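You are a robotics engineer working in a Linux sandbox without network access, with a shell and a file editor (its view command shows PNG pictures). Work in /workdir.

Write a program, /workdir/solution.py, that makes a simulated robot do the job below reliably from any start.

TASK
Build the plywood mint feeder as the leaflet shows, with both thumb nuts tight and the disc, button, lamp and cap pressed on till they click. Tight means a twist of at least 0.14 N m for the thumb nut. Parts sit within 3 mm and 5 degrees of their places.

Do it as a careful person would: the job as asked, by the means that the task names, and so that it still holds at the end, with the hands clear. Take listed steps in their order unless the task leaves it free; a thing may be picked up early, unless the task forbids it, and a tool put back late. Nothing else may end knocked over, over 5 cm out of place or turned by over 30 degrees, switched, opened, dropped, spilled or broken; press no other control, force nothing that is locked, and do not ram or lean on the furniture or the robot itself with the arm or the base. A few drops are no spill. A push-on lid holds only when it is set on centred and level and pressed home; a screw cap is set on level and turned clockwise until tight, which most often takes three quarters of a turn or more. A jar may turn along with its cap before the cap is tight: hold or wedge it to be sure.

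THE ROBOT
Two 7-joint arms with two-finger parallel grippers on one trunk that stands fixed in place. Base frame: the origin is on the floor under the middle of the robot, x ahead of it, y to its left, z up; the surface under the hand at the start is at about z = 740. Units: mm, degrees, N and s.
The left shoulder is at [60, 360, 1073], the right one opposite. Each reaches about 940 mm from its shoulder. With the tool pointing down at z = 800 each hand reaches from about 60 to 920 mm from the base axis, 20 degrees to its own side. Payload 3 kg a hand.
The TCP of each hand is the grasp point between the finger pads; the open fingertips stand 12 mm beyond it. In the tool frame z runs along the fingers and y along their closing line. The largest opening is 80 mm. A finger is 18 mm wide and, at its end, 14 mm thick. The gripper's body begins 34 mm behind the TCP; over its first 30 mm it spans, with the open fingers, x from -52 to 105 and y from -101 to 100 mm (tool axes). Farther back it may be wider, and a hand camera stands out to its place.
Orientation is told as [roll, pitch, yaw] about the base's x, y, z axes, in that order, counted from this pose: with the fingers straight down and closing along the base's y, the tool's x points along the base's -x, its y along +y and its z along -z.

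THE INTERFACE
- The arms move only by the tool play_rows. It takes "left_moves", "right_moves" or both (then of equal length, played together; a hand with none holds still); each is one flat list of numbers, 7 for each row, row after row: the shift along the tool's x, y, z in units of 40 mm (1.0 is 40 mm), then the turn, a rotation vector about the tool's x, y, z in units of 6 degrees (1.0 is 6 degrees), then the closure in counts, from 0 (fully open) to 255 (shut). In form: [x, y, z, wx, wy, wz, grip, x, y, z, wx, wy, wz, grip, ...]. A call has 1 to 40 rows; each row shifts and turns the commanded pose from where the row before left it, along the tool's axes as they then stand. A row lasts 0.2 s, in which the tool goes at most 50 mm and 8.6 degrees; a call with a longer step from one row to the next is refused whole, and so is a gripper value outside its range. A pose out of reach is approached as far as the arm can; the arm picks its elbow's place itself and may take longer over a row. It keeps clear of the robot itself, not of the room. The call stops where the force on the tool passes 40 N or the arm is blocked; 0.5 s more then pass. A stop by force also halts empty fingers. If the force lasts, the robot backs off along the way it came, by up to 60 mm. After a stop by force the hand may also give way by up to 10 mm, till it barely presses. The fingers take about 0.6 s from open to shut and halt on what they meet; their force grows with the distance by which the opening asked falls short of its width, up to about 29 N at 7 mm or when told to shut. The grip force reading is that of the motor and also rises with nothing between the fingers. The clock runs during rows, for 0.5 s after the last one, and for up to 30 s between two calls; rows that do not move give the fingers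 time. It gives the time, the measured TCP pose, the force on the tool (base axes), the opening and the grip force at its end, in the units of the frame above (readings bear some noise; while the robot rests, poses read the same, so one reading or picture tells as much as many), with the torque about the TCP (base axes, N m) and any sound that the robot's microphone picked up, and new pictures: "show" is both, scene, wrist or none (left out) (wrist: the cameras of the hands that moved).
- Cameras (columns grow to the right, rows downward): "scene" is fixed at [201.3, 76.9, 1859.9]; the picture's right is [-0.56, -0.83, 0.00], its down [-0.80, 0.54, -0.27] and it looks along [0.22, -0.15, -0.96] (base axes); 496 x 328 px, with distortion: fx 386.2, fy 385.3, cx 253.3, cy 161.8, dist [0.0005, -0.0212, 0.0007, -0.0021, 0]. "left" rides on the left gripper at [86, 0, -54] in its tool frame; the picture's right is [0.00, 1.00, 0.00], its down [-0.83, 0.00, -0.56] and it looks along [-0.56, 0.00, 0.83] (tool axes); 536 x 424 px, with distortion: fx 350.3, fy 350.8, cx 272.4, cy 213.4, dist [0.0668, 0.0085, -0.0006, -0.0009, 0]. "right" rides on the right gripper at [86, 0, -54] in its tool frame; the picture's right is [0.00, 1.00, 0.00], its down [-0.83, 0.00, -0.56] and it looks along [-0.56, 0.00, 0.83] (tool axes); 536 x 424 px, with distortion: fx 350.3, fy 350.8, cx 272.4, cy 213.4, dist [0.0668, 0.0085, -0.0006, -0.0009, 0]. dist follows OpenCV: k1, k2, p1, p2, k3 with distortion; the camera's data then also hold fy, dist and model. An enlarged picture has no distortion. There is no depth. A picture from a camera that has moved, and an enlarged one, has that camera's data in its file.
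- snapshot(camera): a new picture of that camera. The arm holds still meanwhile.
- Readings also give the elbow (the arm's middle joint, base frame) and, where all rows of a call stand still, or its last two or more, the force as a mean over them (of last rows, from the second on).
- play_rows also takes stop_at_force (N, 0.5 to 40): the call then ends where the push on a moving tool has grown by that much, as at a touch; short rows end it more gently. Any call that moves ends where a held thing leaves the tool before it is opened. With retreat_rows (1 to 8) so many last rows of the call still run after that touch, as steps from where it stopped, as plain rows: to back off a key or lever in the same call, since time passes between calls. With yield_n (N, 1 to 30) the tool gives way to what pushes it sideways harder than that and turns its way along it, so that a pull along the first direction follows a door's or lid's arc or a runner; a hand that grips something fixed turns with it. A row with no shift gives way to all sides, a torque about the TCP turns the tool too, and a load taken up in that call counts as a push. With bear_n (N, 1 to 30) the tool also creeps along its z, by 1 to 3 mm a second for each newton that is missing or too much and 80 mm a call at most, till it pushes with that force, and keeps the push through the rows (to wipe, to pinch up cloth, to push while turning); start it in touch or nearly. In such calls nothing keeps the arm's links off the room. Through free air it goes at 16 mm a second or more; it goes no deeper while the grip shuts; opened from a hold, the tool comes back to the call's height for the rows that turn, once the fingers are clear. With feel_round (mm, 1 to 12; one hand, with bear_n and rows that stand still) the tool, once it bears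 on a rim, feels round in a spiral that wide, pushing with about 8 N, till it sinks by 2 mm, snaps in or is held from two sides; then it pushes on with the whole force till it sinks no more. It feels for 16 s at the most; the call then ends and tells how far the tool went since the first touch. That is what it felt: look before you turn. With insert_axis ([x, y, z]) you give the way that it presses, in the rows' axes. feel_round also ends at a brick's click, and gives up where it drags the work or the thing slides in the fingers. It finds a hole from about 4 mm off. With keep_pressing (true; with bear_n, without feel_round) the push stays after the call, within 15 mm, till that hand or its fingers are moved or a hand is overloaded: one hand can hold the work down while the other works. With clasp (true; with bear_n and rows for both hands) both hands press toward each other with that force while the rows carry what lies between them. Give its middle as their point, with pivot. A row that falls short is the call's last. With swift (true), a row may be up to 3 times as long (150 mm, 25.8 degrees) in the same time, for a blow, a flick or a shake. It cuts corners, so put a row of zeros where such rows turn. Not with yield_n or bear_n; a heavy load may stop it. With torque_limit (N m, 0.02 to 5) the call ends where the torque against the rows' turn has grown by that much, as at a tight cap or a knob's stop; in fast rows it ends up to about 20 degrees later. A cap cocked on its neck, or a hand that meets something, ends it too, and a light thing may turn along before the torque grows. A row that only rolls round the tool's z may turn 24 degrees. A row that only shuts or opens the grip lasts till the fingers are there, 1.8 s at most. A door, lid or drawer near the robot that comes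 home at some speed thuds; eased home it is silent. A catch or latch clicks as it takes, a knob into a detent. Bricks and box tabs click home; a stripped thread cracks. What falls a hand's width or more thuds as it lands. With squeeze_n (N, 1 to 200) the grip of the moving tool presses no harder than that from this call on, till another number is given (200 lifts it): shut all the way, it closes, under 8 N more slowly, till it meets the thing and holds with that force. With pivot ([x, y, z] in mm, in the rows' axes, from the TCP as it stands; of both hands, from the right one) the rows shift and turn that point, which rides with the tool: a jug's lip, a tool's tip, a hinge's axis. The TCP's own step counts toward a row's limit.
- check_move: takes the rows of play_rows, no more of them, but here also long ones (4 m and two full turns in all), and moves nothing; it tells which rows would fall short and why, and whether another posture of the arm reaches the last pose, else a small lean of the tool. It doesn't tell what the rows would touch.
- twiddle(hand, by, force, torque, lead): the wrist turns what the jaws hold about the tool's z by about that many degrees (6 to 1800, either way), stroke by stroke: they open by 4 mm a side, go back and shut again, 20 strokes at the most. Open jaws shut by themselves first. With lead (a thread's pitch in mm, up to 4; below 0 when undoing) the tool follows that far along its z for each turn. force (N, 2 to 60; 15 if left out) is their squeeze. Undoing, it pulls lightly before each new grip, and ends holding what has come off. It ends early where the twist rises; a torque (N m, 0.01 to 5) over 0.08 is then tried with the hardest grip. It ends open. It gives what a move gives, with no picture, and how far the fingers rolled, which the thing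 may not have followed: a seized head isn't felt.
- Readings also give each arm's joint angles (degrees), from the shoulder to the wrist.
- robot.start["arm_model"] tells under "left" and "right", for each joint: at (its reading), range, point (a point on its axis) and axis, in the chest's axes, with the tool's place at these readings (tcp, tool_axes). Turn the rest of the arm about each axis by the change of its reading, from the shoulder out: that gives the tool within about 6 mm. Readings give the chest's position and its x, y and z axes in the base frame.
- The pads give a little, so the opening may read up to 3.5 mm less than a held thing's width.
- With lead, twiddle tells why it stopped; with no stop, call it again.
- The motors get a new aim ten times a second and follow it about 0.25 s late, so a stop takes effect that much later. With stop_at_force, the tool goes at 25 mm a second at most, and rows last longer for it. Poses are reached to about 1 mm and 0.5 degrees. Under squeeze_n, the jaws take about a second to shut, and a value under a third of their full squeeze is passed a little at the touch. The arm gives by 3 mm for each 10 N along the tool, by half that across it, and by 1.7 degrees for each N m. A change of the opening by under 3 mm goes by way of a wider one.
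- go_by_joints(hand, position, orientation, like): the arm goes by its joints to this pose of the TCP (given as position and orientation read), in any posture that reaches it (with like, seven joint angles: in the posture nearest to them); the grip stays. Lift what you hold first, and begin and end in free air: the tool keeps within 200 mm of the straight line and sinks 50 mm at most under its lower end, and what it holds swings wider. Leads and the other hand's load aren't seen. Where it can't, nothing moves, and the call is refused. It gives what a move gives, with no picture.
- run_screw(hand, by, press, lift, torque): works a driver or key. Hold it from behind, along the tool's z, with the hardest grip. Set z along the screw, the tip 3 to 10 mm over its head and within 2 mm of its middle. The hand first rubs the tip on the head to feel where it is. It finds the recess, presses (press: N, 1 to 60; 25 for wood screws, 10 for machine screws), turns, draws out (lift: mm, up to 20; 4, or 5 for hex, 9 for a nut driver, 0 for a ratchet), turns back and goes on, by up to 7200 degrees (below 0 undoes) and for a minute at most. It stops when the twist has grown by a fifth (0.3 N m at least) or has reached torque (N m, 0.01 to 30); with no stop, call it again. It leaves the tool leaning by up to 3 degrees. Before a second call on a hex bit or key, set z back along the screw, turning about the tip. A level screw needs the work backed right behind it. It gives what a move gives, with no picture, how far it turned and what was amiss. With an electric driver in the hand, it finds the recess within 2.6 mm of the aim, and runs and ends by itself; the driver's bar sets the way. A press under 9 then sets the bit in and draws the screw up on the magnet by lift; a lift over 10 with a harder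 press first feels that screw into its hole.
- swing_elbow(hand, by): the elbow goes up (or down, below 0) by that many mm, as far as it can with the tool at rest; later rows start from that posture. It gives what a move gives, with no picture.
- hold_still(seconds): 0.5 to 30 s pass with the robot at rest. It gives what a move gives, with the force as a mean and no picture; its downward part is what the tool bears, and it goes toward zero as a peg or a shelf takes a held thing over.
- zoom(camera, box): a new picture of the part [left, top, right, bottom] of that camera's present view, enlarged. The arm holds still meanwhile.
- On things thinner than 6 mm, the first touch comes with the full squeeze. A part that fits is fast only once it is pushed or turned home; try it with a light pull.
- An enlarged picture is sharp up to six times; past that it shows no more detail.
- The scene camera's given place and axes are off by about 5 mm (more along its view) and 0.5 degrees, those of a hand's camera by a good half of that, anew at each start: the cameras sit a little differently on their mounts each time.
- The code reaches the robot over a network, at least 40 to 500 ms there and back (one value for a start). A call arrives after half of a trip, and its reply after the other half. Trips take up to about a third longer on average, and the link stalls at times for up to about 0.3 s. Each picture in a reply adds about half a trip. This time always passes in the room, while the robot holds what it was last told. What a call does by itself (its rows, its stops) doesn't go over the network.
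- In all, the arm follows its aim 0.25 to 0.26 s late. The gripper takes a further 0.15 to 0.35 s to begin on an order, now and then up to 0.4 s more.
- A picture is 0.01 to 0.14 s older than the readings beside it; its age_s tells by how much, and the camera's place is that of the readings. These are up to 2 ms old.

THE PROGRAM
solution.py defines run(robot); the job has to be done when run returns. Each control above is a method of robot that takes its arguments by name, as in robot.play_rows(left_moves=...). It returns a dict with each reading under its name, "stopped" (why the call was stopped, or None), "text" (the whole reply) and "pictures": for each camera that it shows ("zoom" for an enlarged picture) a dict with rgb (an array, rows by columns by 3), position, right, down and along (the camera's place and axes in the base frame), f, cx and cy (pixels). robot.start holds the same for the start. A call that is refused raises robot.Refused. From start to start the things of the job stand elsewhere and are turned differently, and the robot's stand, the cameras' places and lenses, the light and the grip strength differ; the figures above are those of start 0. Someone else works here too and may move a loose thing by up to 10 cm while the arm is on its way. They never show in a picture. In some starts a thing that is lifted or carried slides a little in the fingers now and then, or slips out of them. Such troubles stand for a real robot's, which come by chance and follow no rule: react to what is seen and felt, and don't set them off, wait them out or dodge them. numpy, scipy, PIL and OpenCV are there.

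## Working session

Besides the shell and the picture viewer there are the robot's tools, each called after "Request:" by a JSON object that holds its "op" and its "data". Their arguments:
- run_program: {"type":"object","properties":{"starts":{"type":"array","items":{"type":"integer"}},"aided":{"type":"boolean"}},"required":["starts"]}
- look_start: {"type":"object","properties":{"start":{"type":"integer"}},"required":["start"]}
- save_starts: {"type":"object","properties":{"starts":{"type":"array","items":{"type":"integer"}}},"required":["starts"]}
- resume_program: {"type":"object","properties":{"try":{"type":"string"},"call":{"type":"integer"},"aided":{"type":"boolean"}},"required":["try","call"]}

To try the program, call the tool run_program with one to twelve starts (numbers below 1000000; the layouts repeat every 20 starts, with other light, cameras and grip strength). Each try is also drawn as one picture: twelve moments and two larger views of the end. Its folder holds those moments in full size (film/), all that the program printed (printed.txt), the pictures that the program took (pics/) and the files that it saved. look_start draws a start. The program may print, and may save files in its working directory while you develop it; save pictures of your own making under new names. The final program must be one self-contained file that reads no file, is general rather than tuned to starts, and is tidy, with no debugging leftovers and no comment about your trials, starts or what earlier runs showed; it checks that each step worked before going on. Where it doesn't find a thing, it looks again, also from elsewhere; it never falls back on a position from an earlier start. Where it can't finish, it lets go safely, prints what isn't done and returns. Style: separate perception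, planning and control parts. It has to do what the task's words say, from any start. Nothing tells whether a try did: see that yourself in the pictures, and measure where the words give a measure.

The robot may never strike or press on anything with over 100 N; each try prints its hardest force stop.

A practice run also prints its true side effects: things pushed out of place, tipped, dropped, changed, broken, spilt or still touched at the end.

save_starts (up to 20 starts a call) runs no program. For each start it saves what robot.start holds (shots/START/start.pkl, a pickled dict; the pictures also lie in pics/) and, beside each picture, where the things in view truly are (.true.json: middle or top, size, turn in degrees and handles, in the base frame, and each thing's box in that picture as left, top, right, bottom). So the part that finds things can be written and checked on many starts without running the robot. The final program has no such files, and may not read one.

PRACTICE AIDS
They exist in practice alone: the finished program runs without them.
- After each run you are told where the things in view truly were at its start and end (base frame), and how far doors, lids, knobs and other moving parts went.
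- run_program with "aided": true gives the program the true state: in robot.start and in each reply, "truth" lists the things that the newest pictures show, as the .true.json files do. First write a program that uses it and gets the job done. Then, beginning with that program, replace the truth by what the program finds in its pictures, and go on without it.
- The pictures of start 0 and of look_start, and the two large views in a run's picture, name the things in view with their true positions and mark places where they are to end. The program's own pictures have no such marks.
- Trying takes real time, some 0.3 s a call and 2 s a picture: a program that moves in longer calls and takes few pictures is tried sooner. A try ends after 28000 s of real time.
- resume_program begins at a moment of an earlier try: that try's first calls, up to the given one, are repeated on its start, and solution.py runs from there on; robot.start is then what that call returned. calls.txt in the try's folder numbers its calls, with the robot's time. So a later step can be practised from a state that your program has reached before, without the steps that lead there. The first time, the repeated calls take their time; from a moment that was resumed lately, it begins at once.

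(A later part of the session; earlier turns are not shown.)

```bash
cd /workdir; cat src/f_planning.py
```

```text
# ======================================================================================
# Planning: reach, clearance and ways through the air
# ======================================================================================

SIGN = {"left": 1, "right": -1}
HOVER = 60.0
TABLE_GAP = 1.0
AMPLE = 2.5


def shoulder(side):
    return np.array([60.0, 360.0 * SIGN[side], 1073.0])


def heading(T, side):
    """The hand's turn about the vertical, counted so that it stays within the wrist's range, and its lean."""
    _, _, z, w = Rotation.from_matrix((T @ DOWN)[:3, :3]).as_quat()
    yaw = np.degrees(2 * np.arctan2(z, w))
    x, y, _ = T[:3, 3] - 207 * T[:3, 2] - shoulder(side)
    middle = np.degrees(np.arctan2(y, x)) - 45 * SIGN[side]
    return np.r_[middle + wrap(yaw - middle), untwist(pose(yaw=-yaw) @ T @ DOWN)[3:5]]


def line(start, goal, side, step=45.0, bent=False):
    """Poses, one for each row, on the way between two poses: straight, or bent round the shoulder."""
    a, b = (np.r_[T[:3, 3], heading(T, side)] for T in (start, goal))
    centre = complex(*shoulder(side)[:2])
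    first, last = (complex(*v[:2]) - centre for v in (a, b))
    length = np.hypot(abs(np.log(last / first)) * max(abs(first), abs(last)), b[2] - a[2]) if bent else norm((b - a)[:3])
    n = max(length / step, (abs(b[3] - a[3]) + norm((b - a)[4:])) / 8)
    shares = np.r_[0.4, np.ones(max(0, int(np.ceil(n - 0.8)))), 0.4] if n > 0.4 else np.ones(1)
    shares = np.cumsum(shares) / shares.sum()
    between = a + np.outer(shares, b - a)
    if bent:
        curve = centre + first * (last / first) ** shares
        between[:, :2] = np.c_[curve.real, curve.imag]
    return [pose(*v[:4]) @ twist([0, 0, 0, v[4], v[5], 0]) @ DOWN for v in between]


def posture(T, side):
    """Wrist and forearm of an arm with its elbow up, and its strain: 0 at ease, over 1 out of reach."""
    flange = T[:3, 3] - 207 * T[:3, 2] - shoulder(side)
    back = unit(-flange * [1, 1, 0])
    for _ in range(3):
        back = unit(back - (back @ T[:3, 2]) * T[:3, 2])
        wrist = flange + 88 * back
        span = np.clip(norm(wrist), 100, 718)
        out = unit(wrist)
        along = (span ** 2 + 326.6 ** 2 - 392.7 ** 2) / (2 * span)
        elbow = along * out + np.sqrt(max(326.6 ** 2 - along ** 2, 0)) * unit(UP - out[2] * out)
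        straight = unit(wrist - elbow)
        ahead = unit(out * [1, 1, 0])
        forearm = 0.978 * straight - 0.21 * unit(ahead - (ahead @ straight) * straight)
        back = -forearm
    back = unit(wrist - flange)
    bend = np.degrees(np.arccos(np.clip(forearm @ T[:3, 2], -1, 1))) * np.sign(0.05 - back @ ahead)
    roll = SIGN[side] * np.degrees(np.arctan2(back @ T[:3, 1], back @ T[:3, 0]))
    strain = max(0, (260 - norm(wrist)) / 42, (norm(wrist) - 660) / 45, (10 - bend) / 35, (bend - 140) / 25,
                 (abs(wrap(roll + 45)) - 125) / 27)
    return wrist + shoulder(side), forearm, strain


def hand_boxes(width):
    """Boxes (x, y and the front z in the tool's frame) that enclose the hand, each going back for ever."""
    w = width / 2
    fingers = [(-9, 9, w, w + 14, 12), (-10, 10, w, w + 20, -4), (-11, 11, w, w + 26, -14)]
    body = [(-21, 21, -101, 101, -34), (-52, 0, -18, 18, -43), (70, 106, -14, 14, -46), (0, 106, -14, 14, -70),
            (-46, 46, -46, 46, -90), (-88, 88, -88, 88, -115)]
    return np.array(fingers + [(a, b, -d, -c, z) for a, b, c, d, z in fingers] + body, np.float32)


def clearance(tool, boxes, points, far=30.0):
    """The least distance between the boxes on a tool and the points, as far as it matters."""
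    local = np.float32(apply(inv(tool), points))
    least = far
    for x0, x1, y0, y1, z in boxes:
        p = local[local[:, 2] < z + least]
        if len(p):
            dx = np.maximum(np.maximum(x0 - p[:, 0], p[:, 0] - x1), 0)
            dy = np.maximum(np.maximum(y0 - p[:, 1], p[:, 1] - y1), 0)
            least = min(least, np.sqrt((dx ** 2 + dy ** 2 + np.maximum(p[:, 2] - z, 0) ** 2).min()))
        if least == 0:
            break
    return least


def lowest(tool, boxes):
    x, y, z = tool[2, :3]
    return tool[2, 3] + ((boxes[:, :2] * x).min(1) + (boxes[:, 2:4] * y).min(1) + boxes[:, 4] * z).min()


def hand_cloud():
    boxes = [*hand_boxes(80), *hand_boxes(0)[:3], (-70, 70, -70, 70, -170), (-70, 70, -70, 70, -230)]
    return np.array([(x, y, z) for x0, x1, y0, y1, z in boxes
                     for x in np.linspace(x0, x1, int((x1 - x0) / 25) + 2)
                     for y in np.linspace(y0, y1, int((y1 - y0) / 25) + 2)])


HAND_CLOUD = hand_cloud()


class Roof:
    """The heights above which a hand travels: clear of known things, and of unknown ones of the kit's size."""

    CELL = 10.0
    SIZE = (200, 260)

    def __init__(self, things, table):
        self.heights = np.full(self.SIZE, table + 90, np.float32)
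        for thing in things:
            np.maximum.at(self.heights, self.cells(thing.cloud), thing.cloud[:, 2])
        self.heights = cv2.dilate(self.heights, np.ones((5, 5))) + 20

    def cells(self, points):
        return tuple(np.clip(np.int32((points[:, :2] + [500, 1300]) / self.CELL), 0, np.array(self.SIZE) - 1).T)

    def lift(self, tool, load=()):
        """By how much a hand with these points of a load would have to rise to be clear."""
        points = apply(tool, np.vstack([HAND_CLOUD, *load]))
        return (self.heights[self.cells(points)] - points[:, 2]).max()

    def flight(self, start, goal, side, load=()):
        """Poses, one for each row, on a way up, round the shoulder above everything, and down."""
        if norm((goal - start)[:2, 3]) < 10 and norm(untwist(inv(start) @ goal)[3:]) < 6:
            return line(start, goal, side)
        across = [start, *line(start, goal, side, bent=True)]
        height = max(T[2, 3] + self.lift(T, load) for T in across)
        across = [shifted(T, max(0, height - T[2, 3]) * UP) for T in across]
        return line(start, across[0], side) + across[1:] + line(across[-1], goal, side)


def parking(side, table):
    return pose(340, 640 * SIGN[side], table + 310) @ DOWN


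def camera_stand(x, y, z, pitch):
    """The tool's pose that puts its camera at a place."""
    tool = pose(pitch=pitch) @ DOWN
    return shifted(tool, np.array([x, y, z]) - apply(tool, MOUNT))


def sweep_poses(table, close):
    """Pairs of poses from which the two hands see the whole table between them."""
    rows = [(600, 410, 20), (370, 410, 34)] if not close else [(560, 300, 10), (470, 300, 30), (340, 300, 34)]
    across = np.linspace(90, 470, 4 if close else 3)
    return [{"left": camera_stand(x, y, table + z, pitch), "right": camera_stand(x, y - 560, table + z, pitch)}
            for k, (x, z, pitch) in enumerate(rows) for y in across[::(-1) ** k]]


def viewpoints(point, distance, side, mount, roof, lean=20):
    """Poses, in the order of the wrist's turn, from which a hand looks at a point."""
    found = []
    for yaw in range(0, 360, 20):
        tool = pose(yaw=yaw, pitch=lean) @ DOWN
        camera = tool @ mount
        tool = shifted(tool, point - apply(camera, (0, 0, distance)))
        tool = shifted(tool, -camera[:3, 2] * max(0, roof.lift(tool)))
        if posture(tool, side)[2] < 0.5 and roof.lift(tool) < 10:
            found.append(tool)
    return sorted(found, key=lambda tool: heading(tool, side)[0])


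class Surroundings:
    """What the hand must not touch: the table and some things on it."""

    def __init__(self, things, table):
        self.table = table
        self.points = np.vstack([np.zeros((0, 3))] + [thing.cloud for thing in things])
        self.points = self.points[self.points[:, 2] > table + 1]

    def near(self, point):
        """Only what a hand that works at this point could meet."""
        part = Surroundings([], self.table)
        radius = norm(self.points[:, :2] - point[:2], axis=1)
        height = self.points[:, 2] - self.table
        part.points = self.points[radius < np.minimum(160 + 1.5 * height, 330)]
        return part

    def room(self, tool, width):
        """The clearance of a hand that comes straight down to a pose, or 0 where it is too near the table."""
        boxes = hand_boxes(width)
        if min(lowest(tool, boxes[:6]) - TABLE_GAP, lowest(tool, boxes[6:]) - 4) < self.table:
            return 0.0
        room = 8.0
        for height in (0, 15, 35, 60, 110) if tool[2, 2] > -0.99 else (0,):
            room = room and clearance(shifted(tool, height * UP), boxes, self.points, room)
        return room

    def reach_cost(self, tool, side):
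        """The price of an arm's way down to a pose; endless if it cannot, or if its forearm would touch."""
        wrist, forearm, strain = posture(tool, side)
        if strain <= 1:
            strain = max(strain, *(posture(shifted(tool, height * UP), side)[2] for height in (HOVER, 2 * HOVER)))
        to = self.points[self.points[:, 2] > wrist[2] - 70] - wrist
        apart = norm(to - np.clip(to @ forearm, -300, 0)[:, None] * forearm, axis=1)
        if strain > 1 or (apart < 70).any():
            return np.inf
        return 2 * strain + max(0, -SIGN[side] * tool[1, 3] - 100) / 100


# ======================================================================================
# Planning: grips and transfers
# ======================================================================================

class Grip:
    """A way to hold a part: the tool's pose in the part's frame, and the width between the pads."""

    def __init__(self, T, width, cost):
        self.T, self.width, self.cost = T, width, cost


ANY_WAY = range(0, 180, 15)
# For each part: the middle of the grip, the headings of the closing line, the width and a price.
HOLDS = {
    "dish": [((0, 0, 13), ANY_WAY, 51.8, 0)],
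    "battery": [((0, 1.5, 11.5), [0], 26, 0)],
    "board": [((-1, 0, 1.5), [0], 70, 0), ((0, 0, 4), [90], 46, 1), ((-28, 0, 9.5), [0], 15.8, 2),
              ((-28, 0, 7), [90], 11.8, 2)],
    "wall": [((0, 0, 63), [0], 6, 0), ((0, -32, 78), [0], 6, 1), ((0, 32, 78), [0], 6, 1)],
    "brace": [((x, 0, 22), [90], 6, abs(x) / 30) for x in (-25, 0, 25)],
    "plate": [*[((x, 0, 4), [90], 42.2, abs(x) / 30) for x in (-25, 0, 25)],
              *[((x, 0, 4), [0], 41.5, 2) for x in (-41.25, 41.25)]],
    "servo": [((0, 0, 34.5), [90], 19.6, 0), ((0, 0, 28), [0], 54, 3)],
    "deck": [((x, y, 30), [np.degrees(np.arctan2(y, x)) + turn], 4.7, abs(turn) / 20)
             for x, y in STUDS for turn in (-20, 0, 20)],
    "button": [((0, 0, 28), ANY_WAY, 16.2, 0), ((0, 0, 20), [0], 19.1, 3)],
    "lamp": [((0, 0, 26), ANY_WAY, 16.2, 0), ((0, 0, 20), [0], 19.1, 3)],
    "disc": [((0, 0, 13), ANY_WAY, 21.9, 0)],
    "spacer": [((0, 0, 18), ANY_WAY, 12.9, 0)],
    "bridge": [*[((0, y, 4), [0], 40.1, abs(y) / 30) for y in (-25, 0, 25)],
               *[((0, y, 4), [90], 58, 1.5) for y in (-40, 40)]],
    "nut": [((0, 0, 9), ANY_WAY, 19.6, 0)],
    "tube": [((0, 0, 68), ANY_WAY, 27.9, 0)],
    "cap": [((0, 0, 7), ANY_WAY, 33.9, 0)],
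}
STRAIGHT, SLANTED, STEEP = (0,), (-30, -15, 15, 30), (-65, -60, -55, -50, -45, 45, 50, 55, 60, 65)


@functools.lru_cache(None)
def grips(kind, tilts):
    """The grips on a part that lean by these angles and leave the fingers clear of it."""
    shape = Thing(kind, np.eye(4)).shape
    found = []
    for middle, headings, width, price in HOLDS[kind]:
        turns = [turn + side for turn in (headings[:1] if tilts == STEEP else headings) for side in (90, 270)]
        for turn, tilt, depth in itertools.product(turns, tilts, (3, 6, 8.5)):
            T = pose(*middle, turn, tilt) @ DOWN @ pose(z=-depth)
            if clearance(T, hand_boxes(width + 1), shape, 1.0) > 0.2:
                found.append(Grip(T, width, price + min(abs(tilt), 30) / 8 + (depth - 3) / 10))
    return sorted(found, key=lambda grip: grip.cost)


class Transfer:
    """A plan: one hand takes a part by a grip, with its fingers so wide open, and brings it to a goal."""

    def __init__(self, part, side, grip, gap, room, cost, goal=None):
        self.part, self.side, self.grip, self.gap = part, side, grip, gap
        self.room, self.cost, self.goal = room, cost, goal
        self.taken = part.T @ grip.T

    def resembles(self, other):
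        """At how many of its two ends this plan holds the hand much as another does."""
        ends = (self.taken, other.taken), (self.goal @ self.grip.T, other.goal @ other.grip.T)
        return sum(norm(untwist(inv(a) @ b)) < 25 for a, b in ends) * (self.side == other.side)


def room_cost(room):
    return 4 / room if room >= 1 else np.inf


def takings(part, tilts, around):
    """The ways to take a part where it is, as transfers without a goal."""
    near = around.near(part.middle)
    for grip in grips(part.kind, tilts):
        tool = part.T @ grip.T
        if abs(tool[2, 1]) > 0.13 or tool[2, 2] > -0.4:
            continue
        reach = {side: near.reach_cost(tool, side) for side in SIGN}
        if min(reach.values()) == np.inf:
            continue
        rooms = {gap: near.room(tool, gap) for gap in {min(grip.width + extra, 80) for extra in (5, 12)}}
        cost, gap = min((room_cost(room) + 4 / (gap - grip.width), gap) for gap, room in rooms.items())
        for side in SIGN:
            if cost + reach[side] < np.inf:
                yield Transfer(part, side, grip, gap, rooms[gap], grip.cost + cost + reach[side])


def transfers(ways, goals, around):
    """The ways of taking a part that also bring it to one of the goals, the best first."""
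    near = around.near(goals[0][:3, 3])
    found, known = [], {}
    for way, goal in itertools.product(ways, goals):
        tool = goal @ way.grip.T
        key = way.side, way.grip.width, *np.round(tool[:3].ravel(), 1)
        if key not in known:
            known[key] = near.reach_cost(tool, way.side)
            known[key] += known[key] < np.inf and room_cost(near.room(tool, way.grip.width + 5))
        if known[key] < np.inf:
            cost = way.cost + known[key] + tilt_of(goal) / 4
            found.append(Transfer(way.part, way.side, way.grip, way.gap, way.room, cost, goal))
    return sorted(found, key=lambda transfer: transfer.cost)


def rehearsal(tool, way, roof):
    """A few poses along the whole of a transfer, for the arm to check."""
    path = []
    for goal in way.taken, way.goal @ way.grip.T:
        above = shifted(goal, HOVER * UP)
        flight = roof.flight(tool, above, way.side)
        path += [flight[k] for k in np.unique(np.linspace(0, len(flight) - 1, 14).astype(int))] + [goal, above]
        tool = above
    return path


def seatings(scene, part, step, things):
    """The transfers that bring a part to its seat among these things."""
    around = Surroundings([thing for thing in things if thing is not part], scene.table.height)
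    goals = [scene.goal(step, turn) for turn in step.turns]
    found = []
    for tilts in (STRAIGHT, SLANTED)[:1 if step.end == "screw" else 2] if part.upright else ():
        if not found or found[0].cost > 5:
            found = sorted(found + transfers(takings(part, tilts, around), goals, around), key=lambda way: way.cost)
    return found


def feeder_before(scene, step):
    """The fixtures and the feeder as they will stand when a step is due."""
    built = [Thing(earlier.kind, scene.goal(earlier)) for earlier in STEPS[:STEPS.index(step)]]
    return [*scene.without(*scene.loose(), *scene.seats), scene.fitted("base"), *built]


def any_takings(part, around):
    for tilts in (STRAIGHT, SLANTED) if part.upright else (STEEP,):
        yield from takings(part, tilts, around)


def room_later(scene, part, step):
    """How much room the hand will have to take a part when its step is due, as far as it matters."""
    room = 0.0
    for way in any_takings(part, Surroundings(feeder_before(scene, step), scene.table.height)):
        room = max(room, way.room)
        if room >= AMPLE:
            break
    return room


def free_spots(scene, part):
    """Places on the bare table, well away from everything, the nearest to a part first."""
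    table = scene.table
    cells, space = table.cells[::6, ::6].reshape(-1, 3), table.space[::6, ::6].ravel()
    size = norm(np.ptp(part.shape, axis=0)[:2]) / 2
    cells = cells[(space > size + 15) & table.holds(cells, size + 30)]
    apart = cKDTree(np.vstack([thing.cloud[:, :2] for thing in scene.without(part)])).query(cells[:, :2])[0] - size
    cost = norm(cells - part.middle, axis=1) - 4 * np.minimum(apart, 80)
    usable = (apart > 25) & (norm((cells - scene.reference.T[:3, 3])[:, :2], axis=1) > 220)
    usable &= np.any([abs(norm((cells - shoulder(side))[:, :2], axis=1) - 500) < 160 for side in SIGN], axis=0)
    spots = []
    for cell in cells[usable][cost[usable].argsort()]:
        if all(norm(cell - spot) > 70 for spot in spots):
            spots.append(cell)
    return spots[:10]


def relocations(scene, part, step, things):
    """The transfers that stand a part upright on a free spot, from where it can be fitted when its step is due."""
    around = Surroundings([thing for thing in things if thing is not part], scene.table.height)
    ways = sorted(any_takings(part, around), key=lambda way: way.cost)[:30]
    leans = [(0, 0)] if part.upright or part.kind in ("wall", "brace") else itertools.product(range(-14, 15, 7), (0, 3))
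    rests_on = [pose(z=drop - apply(pose(roll=lean), part.shape)[:, 2].min(), roll=lean) for lean, drop in leans]
    for spot in free_spots(scene, part) if ways and part.kind not in ("wall", "brace") else ():
        found = transfers(ways, [pose(*spot, yaw) @ rest for yaw in range(0, 360, 30) for rest in rests_on], around)
        for way in found:
            way.cost += (way.goal[2, 3] - spot[2]) / 3
        for yaw in list({round(yaw_of(way.goal)): 0 for way in found})[:1 if part.kind in ROUND else 6]:
            if seatings(scene, Thing(part.kind, pose(*spot, yaw)), step, feeder_before(scene, step)):
                return [way for way in found if part.kind in ROUND or round(yaw_of(way.goal)) == yaw]
    return []


def blockers(scene, part, step):
    """Loose parts that keep the hand from a part or from its seat, each alone or all together."""
    def free(*gone):
        return (seatings if part.upright else relocations)(scene, part, step, scene.without(*gone))

    def distance(other):
        return min(norm(other.cloud - point, axis=1).min() for point in (part.middle, scene.goal(step)[:3, 3]))

    near = sorted((other for other in scene.loose() if other is not part and distance(other) < 160), key=distance)
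    return ([other for other in near if free(other)] or near) if near and free(*near) else []
```

```bash
cd /workdir; cat src/g_control.py src/h_task.py
```

```text
# ======================================================================================
# Control
# ======================================================================================

TIGHT = 0.2


class Setback(Exception):
    """Something has not gone as planned, and the step has to be taken up afresh."""


class Load:
    """A part in the hand: its pose in the tool's frame, where it came from, and its width between the pads."""

    def __init__(self, part, T, width):
        self.part, self.T, self.origin, self.width = part, T, part.T, width

    @property
    def cloud(self):
        return apply(self.T, self.part.shape)


class Hand:
    """One arm with its gripper and its camera."""

    def __init__(self, robot, side, readings):
        self.robot, self.side, self.readings = robot, side, readings
        self.camera = Camera(readings, side)
        self.roll_range = readings["arm_model"][side]["range"][6]
        self.closure = 0
        self.bias = np.zeros(3)
        self.load = None
        self.sounds = ""

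    def reading(self, name):
        return np.array(self.readings[f"{self.side}_{name}"])

    @property
    def tool(self):
        return shifted(tool_pose(self.readings, self.side), self.bias)

    @property
    def width(self):
        return float(self.reading("width"))

    @property
    def holding(self):
        return self.load is not None and self.width > max(self.load.width - 4, 1.5)

    @property
    def roll_left(self):
        """How far the wrist can still turn clockwise."""
        angle = self.reading("joint angles")[6]
        return self.roll_range[1] - angle if self.side == "right" else angle - self.roll_range[0]

    def rows(self, path):
        steps = [untwist(inv(a) @ b) for a, b in zip([self.tool] + path, path)]
        return [[*map(float, v / [40, 40, 40, 6, 6, 6]), self.closure] for v in steps]

    def moves(self, rows):
        return {self.side + "_moves": [number for row in rows for number in row]}

    def send(self, rows, **options):
        """Plays rows; tells whether they ended at a touch that the options asked for."""
        for first in range(0, len(rows), 40):
            try:
                reply = self.robot.play_rows(**self.moves(rows[first:first + 40]), **options)
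            except self.robot.Refused as refusal:
                raise Setback(str(refusal)) from refusal
            self.readings.update(reply)
            self.sounds += reply.get("heard", "")
            stopped = reply["stopped"]
            if self.load and not self.holding:
                raise Setback(f"the {self.load.part.kind} has left the {self.side} hand")
            if stopped and "asked" not in stopped and "feel_round" not in options:
                raise Setback(stopped)
            if stopped:
                return True
        return False

    def can_follow(self, path):
        return "every row is in reach" in self.robot.check_move(**self.moves(self.rows(path)))["text"]

    def move(self, *goals, step=25.0, **options):
        goals = [self.tool, *goals]
        return self.send(self.rows([T for a, b in zip(goals, goals[1:]) for T in line(a, b, self.side, step)]), **options)

    def rise(self, height, **options):
        return self.move(shifted(self.tool, height * UP), **options)

    def arrived(self, goal):
        off = untwist(inv(goal) @ self.tool)
        return norm(off[:3]) < 4 and norm(off[3:]) < 2

    def fly(self, goal, roof):
        """Goes to a pose by a way above everything."""
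        self.closure = 255 if self.load else 0
        for _ in range(2):
            self.send(self.rows(roof.flight(self.tool, goal, self.side, [self.load.cloud] if self.load else [])))
            if self.arrived(goal):
                return
        raise Setback(f"the {self.side} arm does not reach its goal")

    def wait(self, rows=1, **options):
        return self.send([[0.0] * 6 + [self.closure]] * rows, **options)

    def set_opening(self, width):
        """The fingers go to this width in the next rows."""
        self.closure = int(np.clip(round(255 * (1 - width / 80)), 0, 255))

    def view(self, picture):
        view = View(picture, self.camera, self.width)
        self.bias += 0.3 * (view.tool[:3, 3] - self.tool[:3, 3])
        if self.load:
            self.load.part.T = view.tool @ self.load.T
        return view

    def look(self, points=None):
        """A picture, enlarged to the part of the view that holds these points."""
        lens = self.camera.lens
        size = np.array(lens["rgb"].shape[1::-1], float)
        if points is not None:
            local = apply(inv(self.tool @ self.camera.mount @ twist(self.camera.error)), points)
            pixels = np.clip(local[:, :2] / np.maximum(local[:, 2:], 1) * lens["f"] + [lens["cx"], lens["cy"]], 0, size)
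            half = size / 2 * max(((np.ptp(pixels, axis=0) + 40) / size).max(), 1 / 4)
            if half[0] < 0.45 * size[0]:
                centre = np.clip((pixels.min(0) + pixels.max(0)) / 2, half, size - 1 - half)
                corners = [float(v) for v in (*(centre - half), *(centre + half))]
                return self.view(self.robot.zoom(camera=self.side, box=corners)["pictures"]["zoom"])
        return self.view(self.robot.snapshot(camera=self.side)["pictures"][self.side])

    def grasp(self, part, grip, gap):
        """Comes down on a part from above, grips it and lifts it clear."""
        goal = part.T @ grip.T
        self.set_opening(gap)
        self.move(shifted(goal, (HOVER - 15) * UP), goal, stop_at_force=6)
        if norm((self.tool - goal)[:3, 3]) > 1.2:
            self.move(goal, stop_at_force=6)
        if norm((self.tool - goal)[:3, 3]) > 2.5:
            raise Setback(f"the fingers touch something on their way to the {part.kind}")
        self.closure = 255
        self.wait()
        if not max(grip.width - 4.5, 1.5) < self.width < grip.width + 3:
            raise Setback(f"the fingers do not close on the {part.kind} as they should")
        self.load = Load(part, inv(grip.T), self.width)
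        if self.rise(30, stop_at_force=12):
            raise Setback(f"the {part.kind} is caught")

    def release(self):
        """Lets go and rises clear."""
        self.load = None
        self.set_opening(self.width + 8)
        self.wait()
        self.rise(HOVER, step=15)

    def align(self, goal):
        """Corrects the pose till the held part is sideways where the goal wants it."""
        points = self.load.cloud[::7]
        if self.load.part.kind in ROUND:
            points = apply(self.load.T, [(0, 0, 0)])
        for _ in range(4):
            off = norm((apply(self.tool, points) - apply(goal, points))[:, :2], axis=1).max()
            if off < 0.3 + self.load.part.radius / 400 or self.move(goal, stop_at_force=4):
                return

    def insert(self, seat, entry, pushes, click=False):
        """Lowers the held part onto a seat, by touch, and tells whether it has gone home."""
        goal = seat @ inv(self.load.T)
        self.sounds = ""

        def gap():
            return self.tool[2, 3] - goal[2, 3]

        def home():
            return "snap" in self.sounds if click else gap() < 1.2

        def push(force):
            if not home():
                self.rise(-max(gap(), 0) - 1.5 - 0.35 * force, step=2 if gap() > 4 else 1, stop_at_force=force)

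        mouth = shifted(goal, (entry + 3) * UP)
        if not self.move(mouth, stop_at_force=4):
            self.align(mouth)
        for force in (4, *pushes):
            push(force)
            if force == 8 == pushes[0] and not home() and 2.5 < gap() < entry + 3:
                self.wait(2, bear_n=8, feel_round=2.5)
                push(4)
        return home() if click else gap() < 2.2

    def screw(self, seat):
        """Spins the held nut down its stud, stroke by stroke, and tightens it; tells whether it is tight."""
        def rolls(angle, count):
            return [[0, 0, 0, 0, 0, angle / 6, self.closure]] * int(np.clip(count, 0, 40))

        def regrip(stroke):
            self.set_opening(self.load.width + 8.5)
            rows = rolls(0, 1) + self.rows([pose(*axis, heading(self.tool, self.side)[0]) @ DOWN])
            rows += rolls(-24, (stroke - self.roll_left) // 24)
            self.closure = 255
            self.send(rows + rolls(0, 1) + [[0, 0, 0.02, 0, 0, 0, 255]])

        axis = np.r_[apply(self.tool, self.load.T[:3, 3])[:2], seat[2, 3] + 18.5]
        self.send(rolls(-24, (170 - self.roll_left) // 24))
        for _ in range(2):
            for _ in range(13):
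                if self.send(rolls(24, (self.roll_left - 20) // 24), torque_limit=0.08):
                    break
                regrip(300)
            else:
                return False
            regrip(150)
            self.rise(-1.5, stop_at_force=5)
            if self.send(rolls(1.5, 40), torque_limit=TIGHT):
                return "crack" not in self.sounds
            regrip(300)
        return False


def look_together(hands, goals, roof):
    """Brings both hands to their goals at once and returns what their cameras see there."""
    rows = []
    for hand in hands:
        hand.closure = 0
        goal = shifted(goals[hand.side], max(0, roof.lift(goals[hand.side])) * UP)
        rows.append(hand.rows(roof.flight(hand.tool, goal, hand.side)))
    count = max(map(len, rows)) + 1
    for first in range(0, count, 40):
        moves = {}
        for hand, own in zip(hands, rows):
            moves.update(hand.moves((own + [[0] * 7] * count)[first:min(first + 40, count)]))
        reply = hands[0].robot.play_rows(**moves, show="wrist")
        hands[0].readings.update(reply)
    return [hand.view(reply["pictures"][hand.side]) for hand in hands]


# ======================================================================================
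# The job
# ======================================================================================

TABLE_ABOUT = 740.0


class Failure(Exception):
    """The job cannot be taken any further."""


class Builder:
    """Takes the steps of the leaflet, and takes up afresh any that goes wrong."""

    def __init__(self, robot):
        readings = dict(robot.start)
        self.hands = {side: Hand(robot, side, readings) for side in SIGN}
        self.scene = None
        self.spoilt = []
        self.within_reach = set()

    # Getting about

    @property
    def table(self):
        return self.scene.table.height if self.scene else TABLE_ABOUT

    def roof(self):
        held = [hand.load.part for hand in self.hands.values() if hand.load]
        return Roof(self.scene.without(*held) if self.scene else [], self.table)

    def park(self, *hands):
        for hand in hands:
            if SIGN[hand.side] * hand.tool[1, 3] < 600 or hand.tool[2, 3] < self.table + 250:
                hand.fly(parking(hand.side, self.table), self.roof())

    def give_way_to(self, hand):
        self.park(*(other for other in self.hands.values() if other is not hand))

    def fly(self, hand, goal):
        self.give_way_to(hand)
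        hand.fly(goal, self.roof())

    # Looking

    def sweep(self, close=False):
        hands = list(self.hands.values())
        return [view for goals in sweep_poses(self.table, close) for view in look_together(hands, goals, self.roof())]

    def closer(self, point, distance=230, hand=None):
        """A view of a point from above, in a list that is empty if no hand can give one."""
        def effort(choice):
            hand, tool = choice
            return norm(untwist(inv(hand.tool) @ tool) * [1, 1, 1, 5, 5, 5]) + 600 * posture(tool, hand.side)[2]

        roof = self.roof()
        choices = [(hand, tool) for hand in ([hand] if hand else self.hands.values())
                   for tool in viewpoints(point, distance, hand.side, hand.camera.mount, roof)]
        if not choices:
            return []
        hand, tool = min(choices, key=effort)
        self.fly(hand, tool)
        return [hand.look()]

    def views_round(self, thing, hand):
        """Views of a thing with the wrist turned in four ways, from two distances."""
        views = []
        for share, distance, lean in (0.1, 300, 20), (0.4, 220, 5), (0.65, 300, 10), (0.9, 220, 20):
            tools = viewpoints(thing.middle, distance, hand.side, hand.camera.mount, self.roof(), lean)
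            if tools:
                share = 1 - share if hand.side == "left" else share
                self.fly(hand, tools[int(share * len(tools))])
                views.append(hand.look())
        return views

    def get_bearings(self):
        """Surveys the table, calibrates the cameras on the base and the deck, and finds all the parts."""
        views = self.sweep()
        for hand in self.hands.values():
            balance(hand.camera, [view for view in views if view.camera is hand.camera])
        self.scene = Scene(Table(views, self.table))
        self.scene.sketch(views)
        base = self.scene.fitted("base")
        if not base:
            raise Failure("the base is not to be seen")
        close = [view for hand in self.hands.values() for view in self.views_round(base, hand)]
        calibrate([(thing, view) for thing in (base, *self.scene.of("deck")) for view in views + close
                   if view.inside(view.project(thing.middle), 40)], self.scene.things)
        self.scene = Scene(Table(views, base.T[2, 3]))
        self.scene.take_stock(views + close[1::4], self.closer)
        if not self.scene.fitted("base"):
            raise Failure("the base is not to be seen")

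    def survey(self, kind):
        """Looks over the whole table again, from nearer by if a part of this kind stays missing."""
        for close in (False, True):
            if kind in self.scene.missing():
                self.find_feeder()
                self.park(*self.hands.values())
                self.scene.take_stock(self.sweep(close), self.closer)

    def find_feeder(self, hand=None):
        for distance in (330, 430):
            if self.scene.seek_feeder(self.closer(self.scene.reference.middle, distance, hand)):
                return
        raise Failure("the feeder is not to be seen")

    def seek(self, part, hand=None):
        """Looks round the place where a part was; forgets it if it is not there."""
        if not any(self.scene.sight(part, view, 170) for view in self.closer(part.middle, 330, hand)):
            self.scene.things.remove(part)

    # Handling

    def feasible(self, ways):
        """The best of some transfers that the arm can follow; those like earlier mishaps come last."""
        for _ in range(6 if ways else 0):
            way = min(ways[:400], key=lambda way: way.cost + 4 * sum(map(way.resembles, self.spoilt)))
            hand = self.hands[way.side]
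            self.give_way_to(hand)
            if hand.can_follow(rehearsal(hand.tool, way, self.roof())):
                return way
            self.spoilt.append(way)
        return None

    def take(self, way):
        hand, part = self.hands[way.side], way.part
        self.fly(hand, shifted(way.taken, HOVER * UP))
        if not self.scene.sight(part, hand.look(), 110):
            self.seek(part, hand)
            raise Setback(f"the {part.kind} is not where it was")
        off = untwist(inv(way.taken) @ part.T @ way.grip.T)
        if norm(off[:3]) > 4 or norm(off[3:]) > 6:
            raise Setback(f"the {part.kind} does not lie as it was first seen")
        self.spoilt.append(way)
        hand.grasp(part, way.grip, way.gap)
        return hand

    def hover(self, hand, goal, entry, doubtful=False):
        """Holds the load above a goal and measures how it sits in the hand."""
        load = hand.load
        self.fly(hand, shifted(goal @ inv(load.T), max(55, entry + 20) * UP))
        view = hand.look(apply(hand.tool, load.cloud))
        if self.scene.sight_held(load.part, view, doubtful) < PLAUSIBLE:
            raise Setback(f"the {load.part.kind} does not show in the hand as it should")
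        load.T = inv(view.tool) @ load.part.T

    def set_down(self, hand, goal):
        part = hand.load.part
        self.hover(hand, goal, 0)
        hand.insert(goal, 12, (6,))
        hand.release()
        part.T = goal

    def relocate(self, way):
        self.set_down(self.take(way), way.goal)
        way.part.T = pose(*way.goal[:2, 3], self.table, yaw_of(way.goal))
        self.spoilt.remove(way)

    def seat(self, hand, step, turn):
        """Puts the load in its place on the feeder."""
        scene = self.scene
        for attempt in range(4):
            self.hover(hand, scene.goal(step, turn), step.entry, attempt > 0)
            if not scene.sight_feeder(hand.look(), SURE):
                self.find_feeder(hand)
                self.hover(hand, scene.goal(step, turn), step.entry)
                scene.sight_feeder(hand.look(), PLAUSIBLE)
            goal = shifted(scene.goal(step, turn), THREAD * UP * (step.end == "screw"))
            if hand.insert(goal, step.entry - THREAD * (step.end == "screw"), step.pushes, step.end == "click"):
                return
            hand.rise(step.entry + 5, stop_at_force=12)
        raise Setback(f"the {step.kind} does not go home")

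    def assemble(self, way, step):
        scene, part = self.scene, way.part
        turn = yaw_of(inv(scene.goal(step)) @ way.goal)
        hand = self.take(way)
        self.seat(hand, step, turn)
        part.T = scene.goal(step, turn)
        scene.seats[part] = step.seat @ pose(yaw=turn)
        if step.end == "screw" and not hand.screw(part.T):
            raise Failure("a thumb nut does not come tight")
        hand.release()
        if not self.in_place(part, hand.look()) and not any(self.in_place(part, view)
                                                            for view in self.closer(part.middle, 200, hand)):
            if step.end == "rest":
                del scene.seats[part]
                self.seek(part, hand)
                raise Setback(f"the {part.kind} does not show in its place")
            print(f"The {part.kind} went home by sound and touch, but does not show clearly in its place.")
        self.spoilt.clear()

    def in_place(self, part, view):
        self.scene.sight_feeder(view, SURE)
        return self.scene.sight_fitted(part, view)

    def let_go(self, hand):
        """Frees a hand: a loose part goes back to where it came from, or else down onto what is below."""
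        load = hand.load
        if load and not hand.holding:
            hand.load = None
            self.scene.seats.pop(load.part, None)
            self.scene.things.remove(load.part)
            self.survey(load.part.kind)
        elif load and load.part in self.scene.seats:
            hand.release()
        elif load:
            try:
                self.set_down(hand, load.origin)
            except Setback:
                if hand.load and hand.holding:
                    hand.rise(self.table - hand.tool[2, 3], stop_at_force=4)
                hand.release()
                self.seek(load.part, hand)
        elif hand.closure:
            hand.release()

    # Choosing what to do

    def look_ahead(self, step):
        """Moves any part that the growing feeder would put out of the hand's reach."""
        for later in {later.kind: later for later in STEPS[STEPS.index(step) + 1:]}.values():
            for part in set(self.scene.loose(later.kind)) - self.within_reach:
                room = room_later(self.scene, part, later)
                ways = relocations(self.scene, part, later, self.scene.things) if room < AMPLE else []
                way = self.feasible([way for way in ways if way.room > room + 0.5])
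                if way:
                    self.relocate(way)
                if room >= AMPLE:
                    self.within_reach.add(part)

    def make_way(self, parts, step):
        """Stands a part up, or moves what is in its way, or moves it to where another grip is possible."""
        scene = self.scene
        for part in parts:
            others = [] if not part.upright and relocations(scene, part, step, scene.things) else blockers(scene, part, step)
            for moved in (*others, part):
                due = step if moved is part else next(later for later in STEPS if later.kind == moved.kind)
                way = self.feasible(relocations(scene, moved, due, scene.things))
                if way:
                    return self.relocate(way)
        raise Failure(f"no grip brings the {step.kind} to its place")

    def attempt(self, step):
        """Takes one step, or one move towards it; tells whether the step is done."""
        scene = self.scene
        self.look_ahead(step)
        if not scene.loose(step.kind):
            self.survey(step.kind)
        parts = scene.loose(step.kind)
        if not parts:
            raise Failure(f"the {step.kind} is not to be found")
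        ways = [way for part in parts for way in seatings(scene, part, step, scene.things)]
        way = self.feasible(sorted(ways, key=lambda way: way.cost))
        if way:
            self.assemble(way, step)
        else:
            self.make_way(parts, step)
        return way is not None

    def carry_out(self, step):
        for _ in range(10):
            try:
                for hand in self.hands.values():
                    self.let_go(hand) if hand.load else None
                if self.attempt(step):
                    return
            except Setback as setback:
                print(f"Taking up the {step.kind} again: {setback}.")
                for hand in self.hands.values():
                    if not hand.load and hand.closure:
                        hand.release()
        raise Failure(f"the {step.kind} could not be fitted")

    def withdraw(self):
        for hand in self.hands.values():
            try:
                self.let_go(hand)
                self.park(hand)
            except (Setback, Failure) as trouble:
                print(f"While withdrawing: {trouble}.")


def run(robot):
    builder = Builder(robot)
    left = list(STEPS)
    try:
        builder.get_bearings()
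        while left:
            builder.carry_out(left[0])
            left.pop(0)
        print("The feeder is built.")
    except (Failure, Setback, robot.Refused) as trouble:
        print(f"Stopped: {trouble}.  Not done: {', '.join(step.kind for step in left)}.")
    builder.withdraw()
```

```bash
cd /workdir; cat mk.py t11.py t16.py dbg.py sv.py exp0.py
```

```text
#!/usr/bin/env python3
import glob,sys
parts=sorted(glob.glob('/workdir/src/[a-y]_*.py'))
txt=''.join(open(p).read() for p in parts)
open('/workdir/core.py','w').write(txt)
for e in sys.argv[1:]: txt+='\n\n'+open(e).read()
open('/workdir/solution.py','w').write(txt)
import os;os.environ['OMP_NUM_THREADS']=os.environ['OPENBLAS_NUM_THREADS']='1'
from core import *
from sv import *
import sys,time,pickle,core
cv2.setNumThreads(1)
def views(n):
    S=survey(n);C={s:Camera(S[0],s) for s in SIGN}
    V=[View(r['pictures'][s],C[s],80) for r in S for s in SIGN]
    for c in C.values(): balance(c,[v for v in V if v.camera is c])
    for s in SIGN: C[s].error=dbg.load('cal.pkl')[n][s]
    return V
def short(t): return '%d/%d'%(tilt_of(t.T),t.T[2,3]-740+.5)
if __name__=='__main__':
  for n in map(int,sys.argv[1:]):
    V=views(n);t0=time.time();S=Scene(Table(V,740.));T=truth(n);out=[];M={};f0=core.find
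    def spy(*a,**k): r=f0(*a,**k);M[r.thing]=r.match;return r
    core.find=spy;cl=[]
    S.take_stock(V,lambda p:cl.append(p) or []);core.find=f0
    for t in S.things:
        k=t.kind;s=M.get(t,1)
        tt=[(norm(np.array(o['centre'])-t.middle),o) for o in T if NAMES.get(o['name'])==k];d,o=min(tt,key=lambda a:a[0]) if tt else (-1,None)
        dy=0 if o is None or k in ROUND or tilt_of(t.T)>5 else wrap(yaw_of(t.T)-o['yaw'],180 if k in TWO_FOLD else 360)
        if len(sys.argv)==2: print('%-10s'%k,t.T[:3,3].round(0),short(t),'err %.0f %.0f'%(d,dy),'%.2f'%s)
        elif (d>4 and k!='nut') or abs(dy)>8 or s<.5 or tilt_of(t.T)>5 or (k in ROUND and t.T[2,3]>741): out.append('%s %s e%.0f y%.0f q%.2f'%(k,short(t),d,dy,s))
    print(n,'%.0fs'%(time.time()-t0),'closer',len(cl),'missing',S.missing(),'; '.join(out),flush=True);pickle.dump([(t.kind,t.T) for t in S.things],open(f'v/w{n}.pkl','wb'))
    if len(sys.argv)==2: dbg.sheet([dbg.overlay(core,v,S.things) for v in V],4,'v/a.png')
from t11 import *
ims=[]
def crop(V,p,lab):
    best=sorted([v for v in V if v.inside(v.project(p),-5)],key=lambda v:norm(v.project(p)-v.centre))[:2]
    for v in best:
        u=v.project(p);im=cv2.getRectSubPix(np.clip(v.raw*v.camera.gain*1.6,0,255).astype(np.uint8),(90,90),tuple(map(float,u)))[:,:,::-1];im=cv2.resize(im,(240,240));cv2.putText(im,lab,(2,14),0,.45,(0,255,255),1);ims.append(im)
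    for _ in range(2-len(best)): ims.append(np.zeros((240,240,3),np.uint8))
for a in sys.argv[1:]:
    n,k=a.split(':');n=int(n);V=views(n);W=[Thing(a,T) for a,T in dbg.load(f'v/w{n}.pkl') if a==k];T=[np.array(o['centre']) for o in truth(n) if NAMES.get(o['name'])==k]
    for t in W:
        c=t.cloud.mean(0)
        if not T or min(norm(c-p) for p in T)>12: crop(V,c,'%d %s found %d %d'%(n,k,*c[:2]))
    for p in T:
        if not W or min(norm(t.cloud.mean(0)-p) for t in W)>12: crop(V,p,'%d true %d %d'%(n,*p[:2]))
dbg.sheet(ims,8,'v/a.png')
import numpy as np,cv2,pickle
np.set_printoptions(precision=2,suppress=True,linewidth=200)
def overlay(S,view,things,others=(),k=1,gain=1.3,crop=None):
    im=np.clip(view.raw*view.camera.gain*gain,0,255).astype(np.uint8)[:,:,::-1].copy()
    im=cv2.resize(im,None,fx=k,fy=k,interpolation=cv2.INTER_CUBIC);al=[]
    for t in things:
        e=S.Edges(view,t,[o for o in [*things,*others] if o is not t],1.)
        if not len(e.points): continue
        seen,ok=e.nearest(np.zeros(len(e.points)),np.maximum(.3*e.scale,1.5));al.append(e.pixels)
        for p,o in zip(e.pixels,ok): cv2.circle(im,tuple(int(v) for v in np.rint(((p+.5)*k-.5)*16)),8,(0,255,0) if o else (0,0,255),-1,16,4)
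    if crop and al:
        a=np.vstack(al)*k;x0,y0=np.maximum(a.min(0)-crop,0).astype(int);x1,y1=(a.max(0)+crop).astype(int);im=im[y0:y1,x0:x1]
    return im
def sheet(ims,cols,name):
    rows=[]
    for i in range(0,len(ims),cols):
        h=max(m.shape[0] for m in ims[i:i+cols]);rows.append(np.hstack([np.pad(m,((0,h-m.shape[0]+3),(0,3),(0,0))) for m in ims[i:i+cols]]))
    w=max(r.shape[1] for r in rows);cv2.imwrite(name,np.vstack([np.pad(r,((0,0),(0,w-r.shape[1]),(0,0))) for r in rows]))
def load(f): return pickle.load(open(f,'rb'))
import numpy as np,dbg,glob
NAMES={'feeder base':'base','side wall':'wall','cross brace':'brace','servo plate':'plate','controller board':'board','block battery':'battery','catch dish':'dish','hopper bridge':'bridge','feeder deck':'deck','servo':'servo','spacer':'spacer','hopper tube':'tube','start button':'button','pilot lamp':'lamp','thumb nut':'nut','pocket disc':'disc','hopper cap':'cap','leaflet':'leaflet'}
def survey(n): return dbg.load(glob.glob(f'/workdir/runs/00[78]_start{n}/survey.pkl')[0])
def truth(n):
    out=[]
    ts=[t for r in survey(n) for t in r['truth']]
    import json
    for f in glob.glob(f'/workdir/shots/{n-20}/pics/*.true.json'):
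        j=json.load(open(f));ts+=j if isinstance(j,list) else j.get('things',[])
    for t in ts:
        if 'centre' in t and not any(o['name']==t['name'] and np.linalg.norm(np.subtract(o['centre'],t['centre']))<4 for o in out): out.append(t)
    return out
# ---- development harness for start 0 ----
import sys,os,json,time,pickle,types;sys.path.insert(0,'/workdir')
import dbg
S=types.SimpleNamespace(**globals())
class Spy:
    def __init__(s,r,n=0): s.r=r;s.n=n;s.start=r.start;s.Refused=r.Refused;s.loud=False
    def __getattr__(s,k):
        f=getattr(s.r,k)
        def g(**a):
            s.n+=1;r=f(**a)
            t=r.get('text','');x=[l for l in t.split('\n') if l and not l.startswith(('clock','left_','right_','chest','stops so far','left joints','right joints','stopped in row'))]
            ex={q:v for q,v in r.items() if not q.startswith(('clock','left','right','chest','text','pictures','stop','truth'))}
            if (x or ex) and k not in('zoom','snapshot','check_move'): print('   [%d %s]'%(s.n,k),' | '.join(x)[:400],ex)
            if r.get('stopped') and 'as much as was asked' not in r['stopped']: print('   STOP',r['stopped'][:200])
            return r
        return g
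INIT={'base':(480.1,-39.2,740,-93.68),'deck':(385.5,-290.2,762,-90),'bridge':(332.4,-40,756,0),'servo':(455.4,-451.6,740,-150.6),'button':(632.5,-433.8,740,0),'tube':(628.3,-367,740,0),'nut':(591.3,-467.7,740,0),'nut2':(376,-410,740,0),'spacer':(649.6,-254.5,740,0),'spacer2':(289,-85,740,0),'cap':(638,-92,740,0),'lamp':(281.6,-176,740,0),'dish':(624.4,-5.5,740,0),'disc':(625.4,156.7,740,-115.7),'board':(488.8,149.6,750,-101.1),'battery':(523.3,308.1,740,94),'plate':(460,305,756,-90),'brace':(338,305,743,-90),'brace2':(382,305,743,-90),'wall':(370,175,743,-90),'wall2':(370,125,743,-90),'wall rack':(370,150,740,-90),'brace rack':(360,305,740,-90),'holder':(533,-265,740,0),'leaflet':(694,-134,740,-2.9)}
class X:
    def __init__(s,robot,ck=None):
        st=dbg.load('/workdir/shots/0/start.pkl');s.rd=dict(st);s.robot=Spy(robot)
        s.H={k:Hand(s.robot,k,s.rd) for k in SIGN};s.rd.update(robot.start)
        L,R=s.H['left'].camera,s.H['right'].camera
        R.offset=np.array([1,-.4,-.5]);L.offset=np.array([-.2,.1,.3]);L.error=np.array([-1.87,2.41,4.07,-0.03,0.13,-0.41]);R.error=np.array([0.28,0.95,9.41,-0.19,0.07,-0.15])
        s.W={n:Thing(n.strip('2'),pose(*v)) for n,v in INIT.items()};s.on={};s.k=0;s.G=None
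        if ck:
            d=dbg.load(ck);s.robot.n=d['n'];s.on=d['on'];s.G=d.get('G')
            for n,T in d['W'].items(): s.W[n].T=T
            for k in SIGN: s.H[k].closure=d['c'][k]
    def ck(s,name):
        s.H['left'].wait(1)
        pickle.dump(dict(n=s.robot.n,on=s.on,G=s.G,W={n:t.T for n,t in s.W.items()},c={k:h.closure for k,h in s.H.items()}),open(f'ck_{name}.pkl','wb'));print('CK',name,s.robot.n)
    def others(s,*t): return [o for o in s.W.values() if o not in t]
    def save(s,v,things,tag):
        s.k+=1;cv2.imwrite(f'o{s.k:02d}_{tag}.png',dbg.overlay(S,v,things,s.others(*things)))
        pickle.dump((dict(rgb=v.raw.astype(np.uint8),focus=v.focus,centre=v.centre,told=v.told,width=v.width,side='left' if v.camera is s.H['left'].camera else 'right'),{n:t.T for n,t in s.W.items()}),open(f'o{s.k:02d}_{tag}.pkl','wb'))
    def setbase(s,T):
        s.W['base'].T=T
        for n,P in s.on.items(): s.W[n].T=T@P
    def high(s,T,z=990): T=T.copy();T[2,3]=max(T[2,3],z);return T
    def travel(s,h,T,z=990): 
        r=h.move(s.high(h.tool,z),s.high(T,z),T);e=untwist(inv(T)@h.tool)
        if norm(e[:3])>3 or norm(e[3:])>2: print('  travel off',e,r['stopped'])
    def park(s,h): 
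        if abs(h.tool[1,3])<430: s.travel(h,pose(420,450*SIGN[h.side],1050)@DOWN)
    def pick(s,side,n,g,gap,hover=65,lift=60,**o):
        h=s.H[side];t=s.W[n];s.park(s.H['left' if side=='right' else 'right'])
        h.closure=0;s.travel(h,shifted(t.T@g,hover*UP))
        v=h.look(t.cloud);T0=t.T;q=fit(t,[v],s.others(t),[3,3,.01,.01,.01,0 if t.kind in('button','tube','nut','spacer','cap','lamp','dish') else 2]);s.save(v,[t],n+'_see')
        print(n,'seen',untwist(inv(T0)@t.T),'q%.2f'%q)
        G=t.T@g;h.open(gap);h.move(shifted(G,12*UP),step=25);h.move(G,stop_at_force=8);h.settle(G,within=.4,turned=.4,tries=3)
        h.shut(**o);print('  shut w',h.width,'F',h.reading('contact_force'),'M',h.reading('moment'),'gf',h.reading('gripper_force'),'off',untwist(inv(G)@h.tool))
        s.G=inv(g);h.move(shifted(G,12*UP),step=8);h.move(shifted(G,lift*UP),step=25);h.wait(3)
        print('  lifted w',h.width,'F',h.reading('contact_force'),'M',h.reading('moment'))
    def inhand(s,h,n,v,spread=(1,.3,1,.5,1.5,.5)):
        t=s.W[n];t.T=v.tool@s.G;q=fit(t,[v],s.others(t),spread,v.tool);G=inv(v.tool)@t.T
        print('  in hand',untwist(G@inv(s.G)),'q%.2f'%q);s.G=G
    def hover(s,side,n,P,hover=55,spread=(1,.3,1,.5,1.5,.5),ref='base',z=990):
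        h=s.H[side];t=s.W[n];b=s.W['base'];r=s.W[ref]
        s.travel(h,shifted(b.T@P@inv(s.G),hover*UP),z);t.T=h.tool@s.G
        v=h.look(t.cloud);s.inhand(h,n,v,spread);s.save(v,[t],n+'_hand')
        v=h.look();T0=r.T;q=fit(r,[v],s.others(r),[1.5,1.5,.3,.01,.01,1]);print('  '+ref,untwist(inv(T0)@r.T),'q%.2f'%q);s.setbase(r.T@inv(T0)@(T0 if r is b else b.T));s.save(v,[r],n+'_ref')
    def state(s,h,goal,tag):
        e=untwist(inv(goal)@h.tool);print('  ',tag,'above %.2f'%(h.tool[2,3]-goal[2,3]),'side',e[:2],'rot',e[3:],'F',h.reading('contact_force'),'M',h.reading('moment'),'w',h.width)
    def insert(s,side,n,P,depth,press=8,feel=True):
        h=s.H[side];goal=s.W['base'].T@P@inv(s.G);A=shifted(goal,(depth+3)*UP);pt=apply(s.G,(0,0,0))
        h.move(A,step=20);n0=s.robot.n;ok=h.settle(A,pt,tries=3);s.state(h,goal,'settled %s %d'%(ok,s.robot.n-n0))
        h.move(shifted(goal,-1.5*UP),step=2,stop_at_force=5);s.state(h,goal,'down')
        if feel and h.tool[2,3]-goal[2,3]>depth-2: r=h.wait(5,bear_n=press,feel_round=3);s.state(h,goal,'felt')
        else: h.wait(6,bear_n=press);s.state(h,goal,'pressed')
        return goal
    def leave(s,side,n,P,gap,hover=60):
        h=s.H[side];t=s.W[n];h.open(gap);h.move(shifted(h.tool,15*UP),step=10);h.move(shifted(h.tool,(hover-15)*UP))
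        s.on[n]=P;s.setbase(s.W['base'].T);v=h.look(t.cloud);T0=t.T
        q=fit(t,[v],s.others(t),[1,1,1,1,1,0 if t.kind in('button','tube','nut','spacer','cap','lamp','dish') else 1]);print('  placed',n,untwist(inv(T0)@t.T),'q%.2f'%q);s.save(v,[t],n+'_done');t.T=T0
def g(x=0,y=0,z=0,yaw=0,pitch=0): return pose(x,y,z,yaw,pitch)@DOWN

ROUND=('button','tube','nut','spacer','cap','lamp','dish')
def plan0(W,n,P):
    t=W[n];b=W['base'].T@P
    ys=[b@pose(yaw=a) for a in(range(0,360,30) if t.kind in ROUND else (0,180) if t.kind in('wall','brace','plate','bridge') else (0,))]
    ar=Surroundings([o for o in W.values() if o is not t],740)
    for tilts in([0],[-30,-15,15,30]):
        T=transfers(t,ys,grips(t.kind,tilts),ar)
        if T: return T
    return []
PL=dict(dish=pose(-10,-36,7),battery=pose(-78,0,7),board=pose(0,34,17),wall2=pose(50,0,3.5),wall=pose(-50,0,3.5),brace2=pose(0,54,61.5),brace=pose(0,-54,61.5),plate=pose(0,0,73.5),servo=pose(0,0,52.5),deck=pose(0,0,91.5),button=pose(73,-22,79.5),lamp=pose(73,22,79.5),disc=pose(-10,0,98),spacer=pose(26,57,97.5),spacer2=pose(26,-57,97.5),bridge=pose(26,0,122.5),nut=pose(26,57,128.5),nut2=pose(26,-57,128.5),tube=pose(26,0,104),cap=pose(26,0,180))
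```

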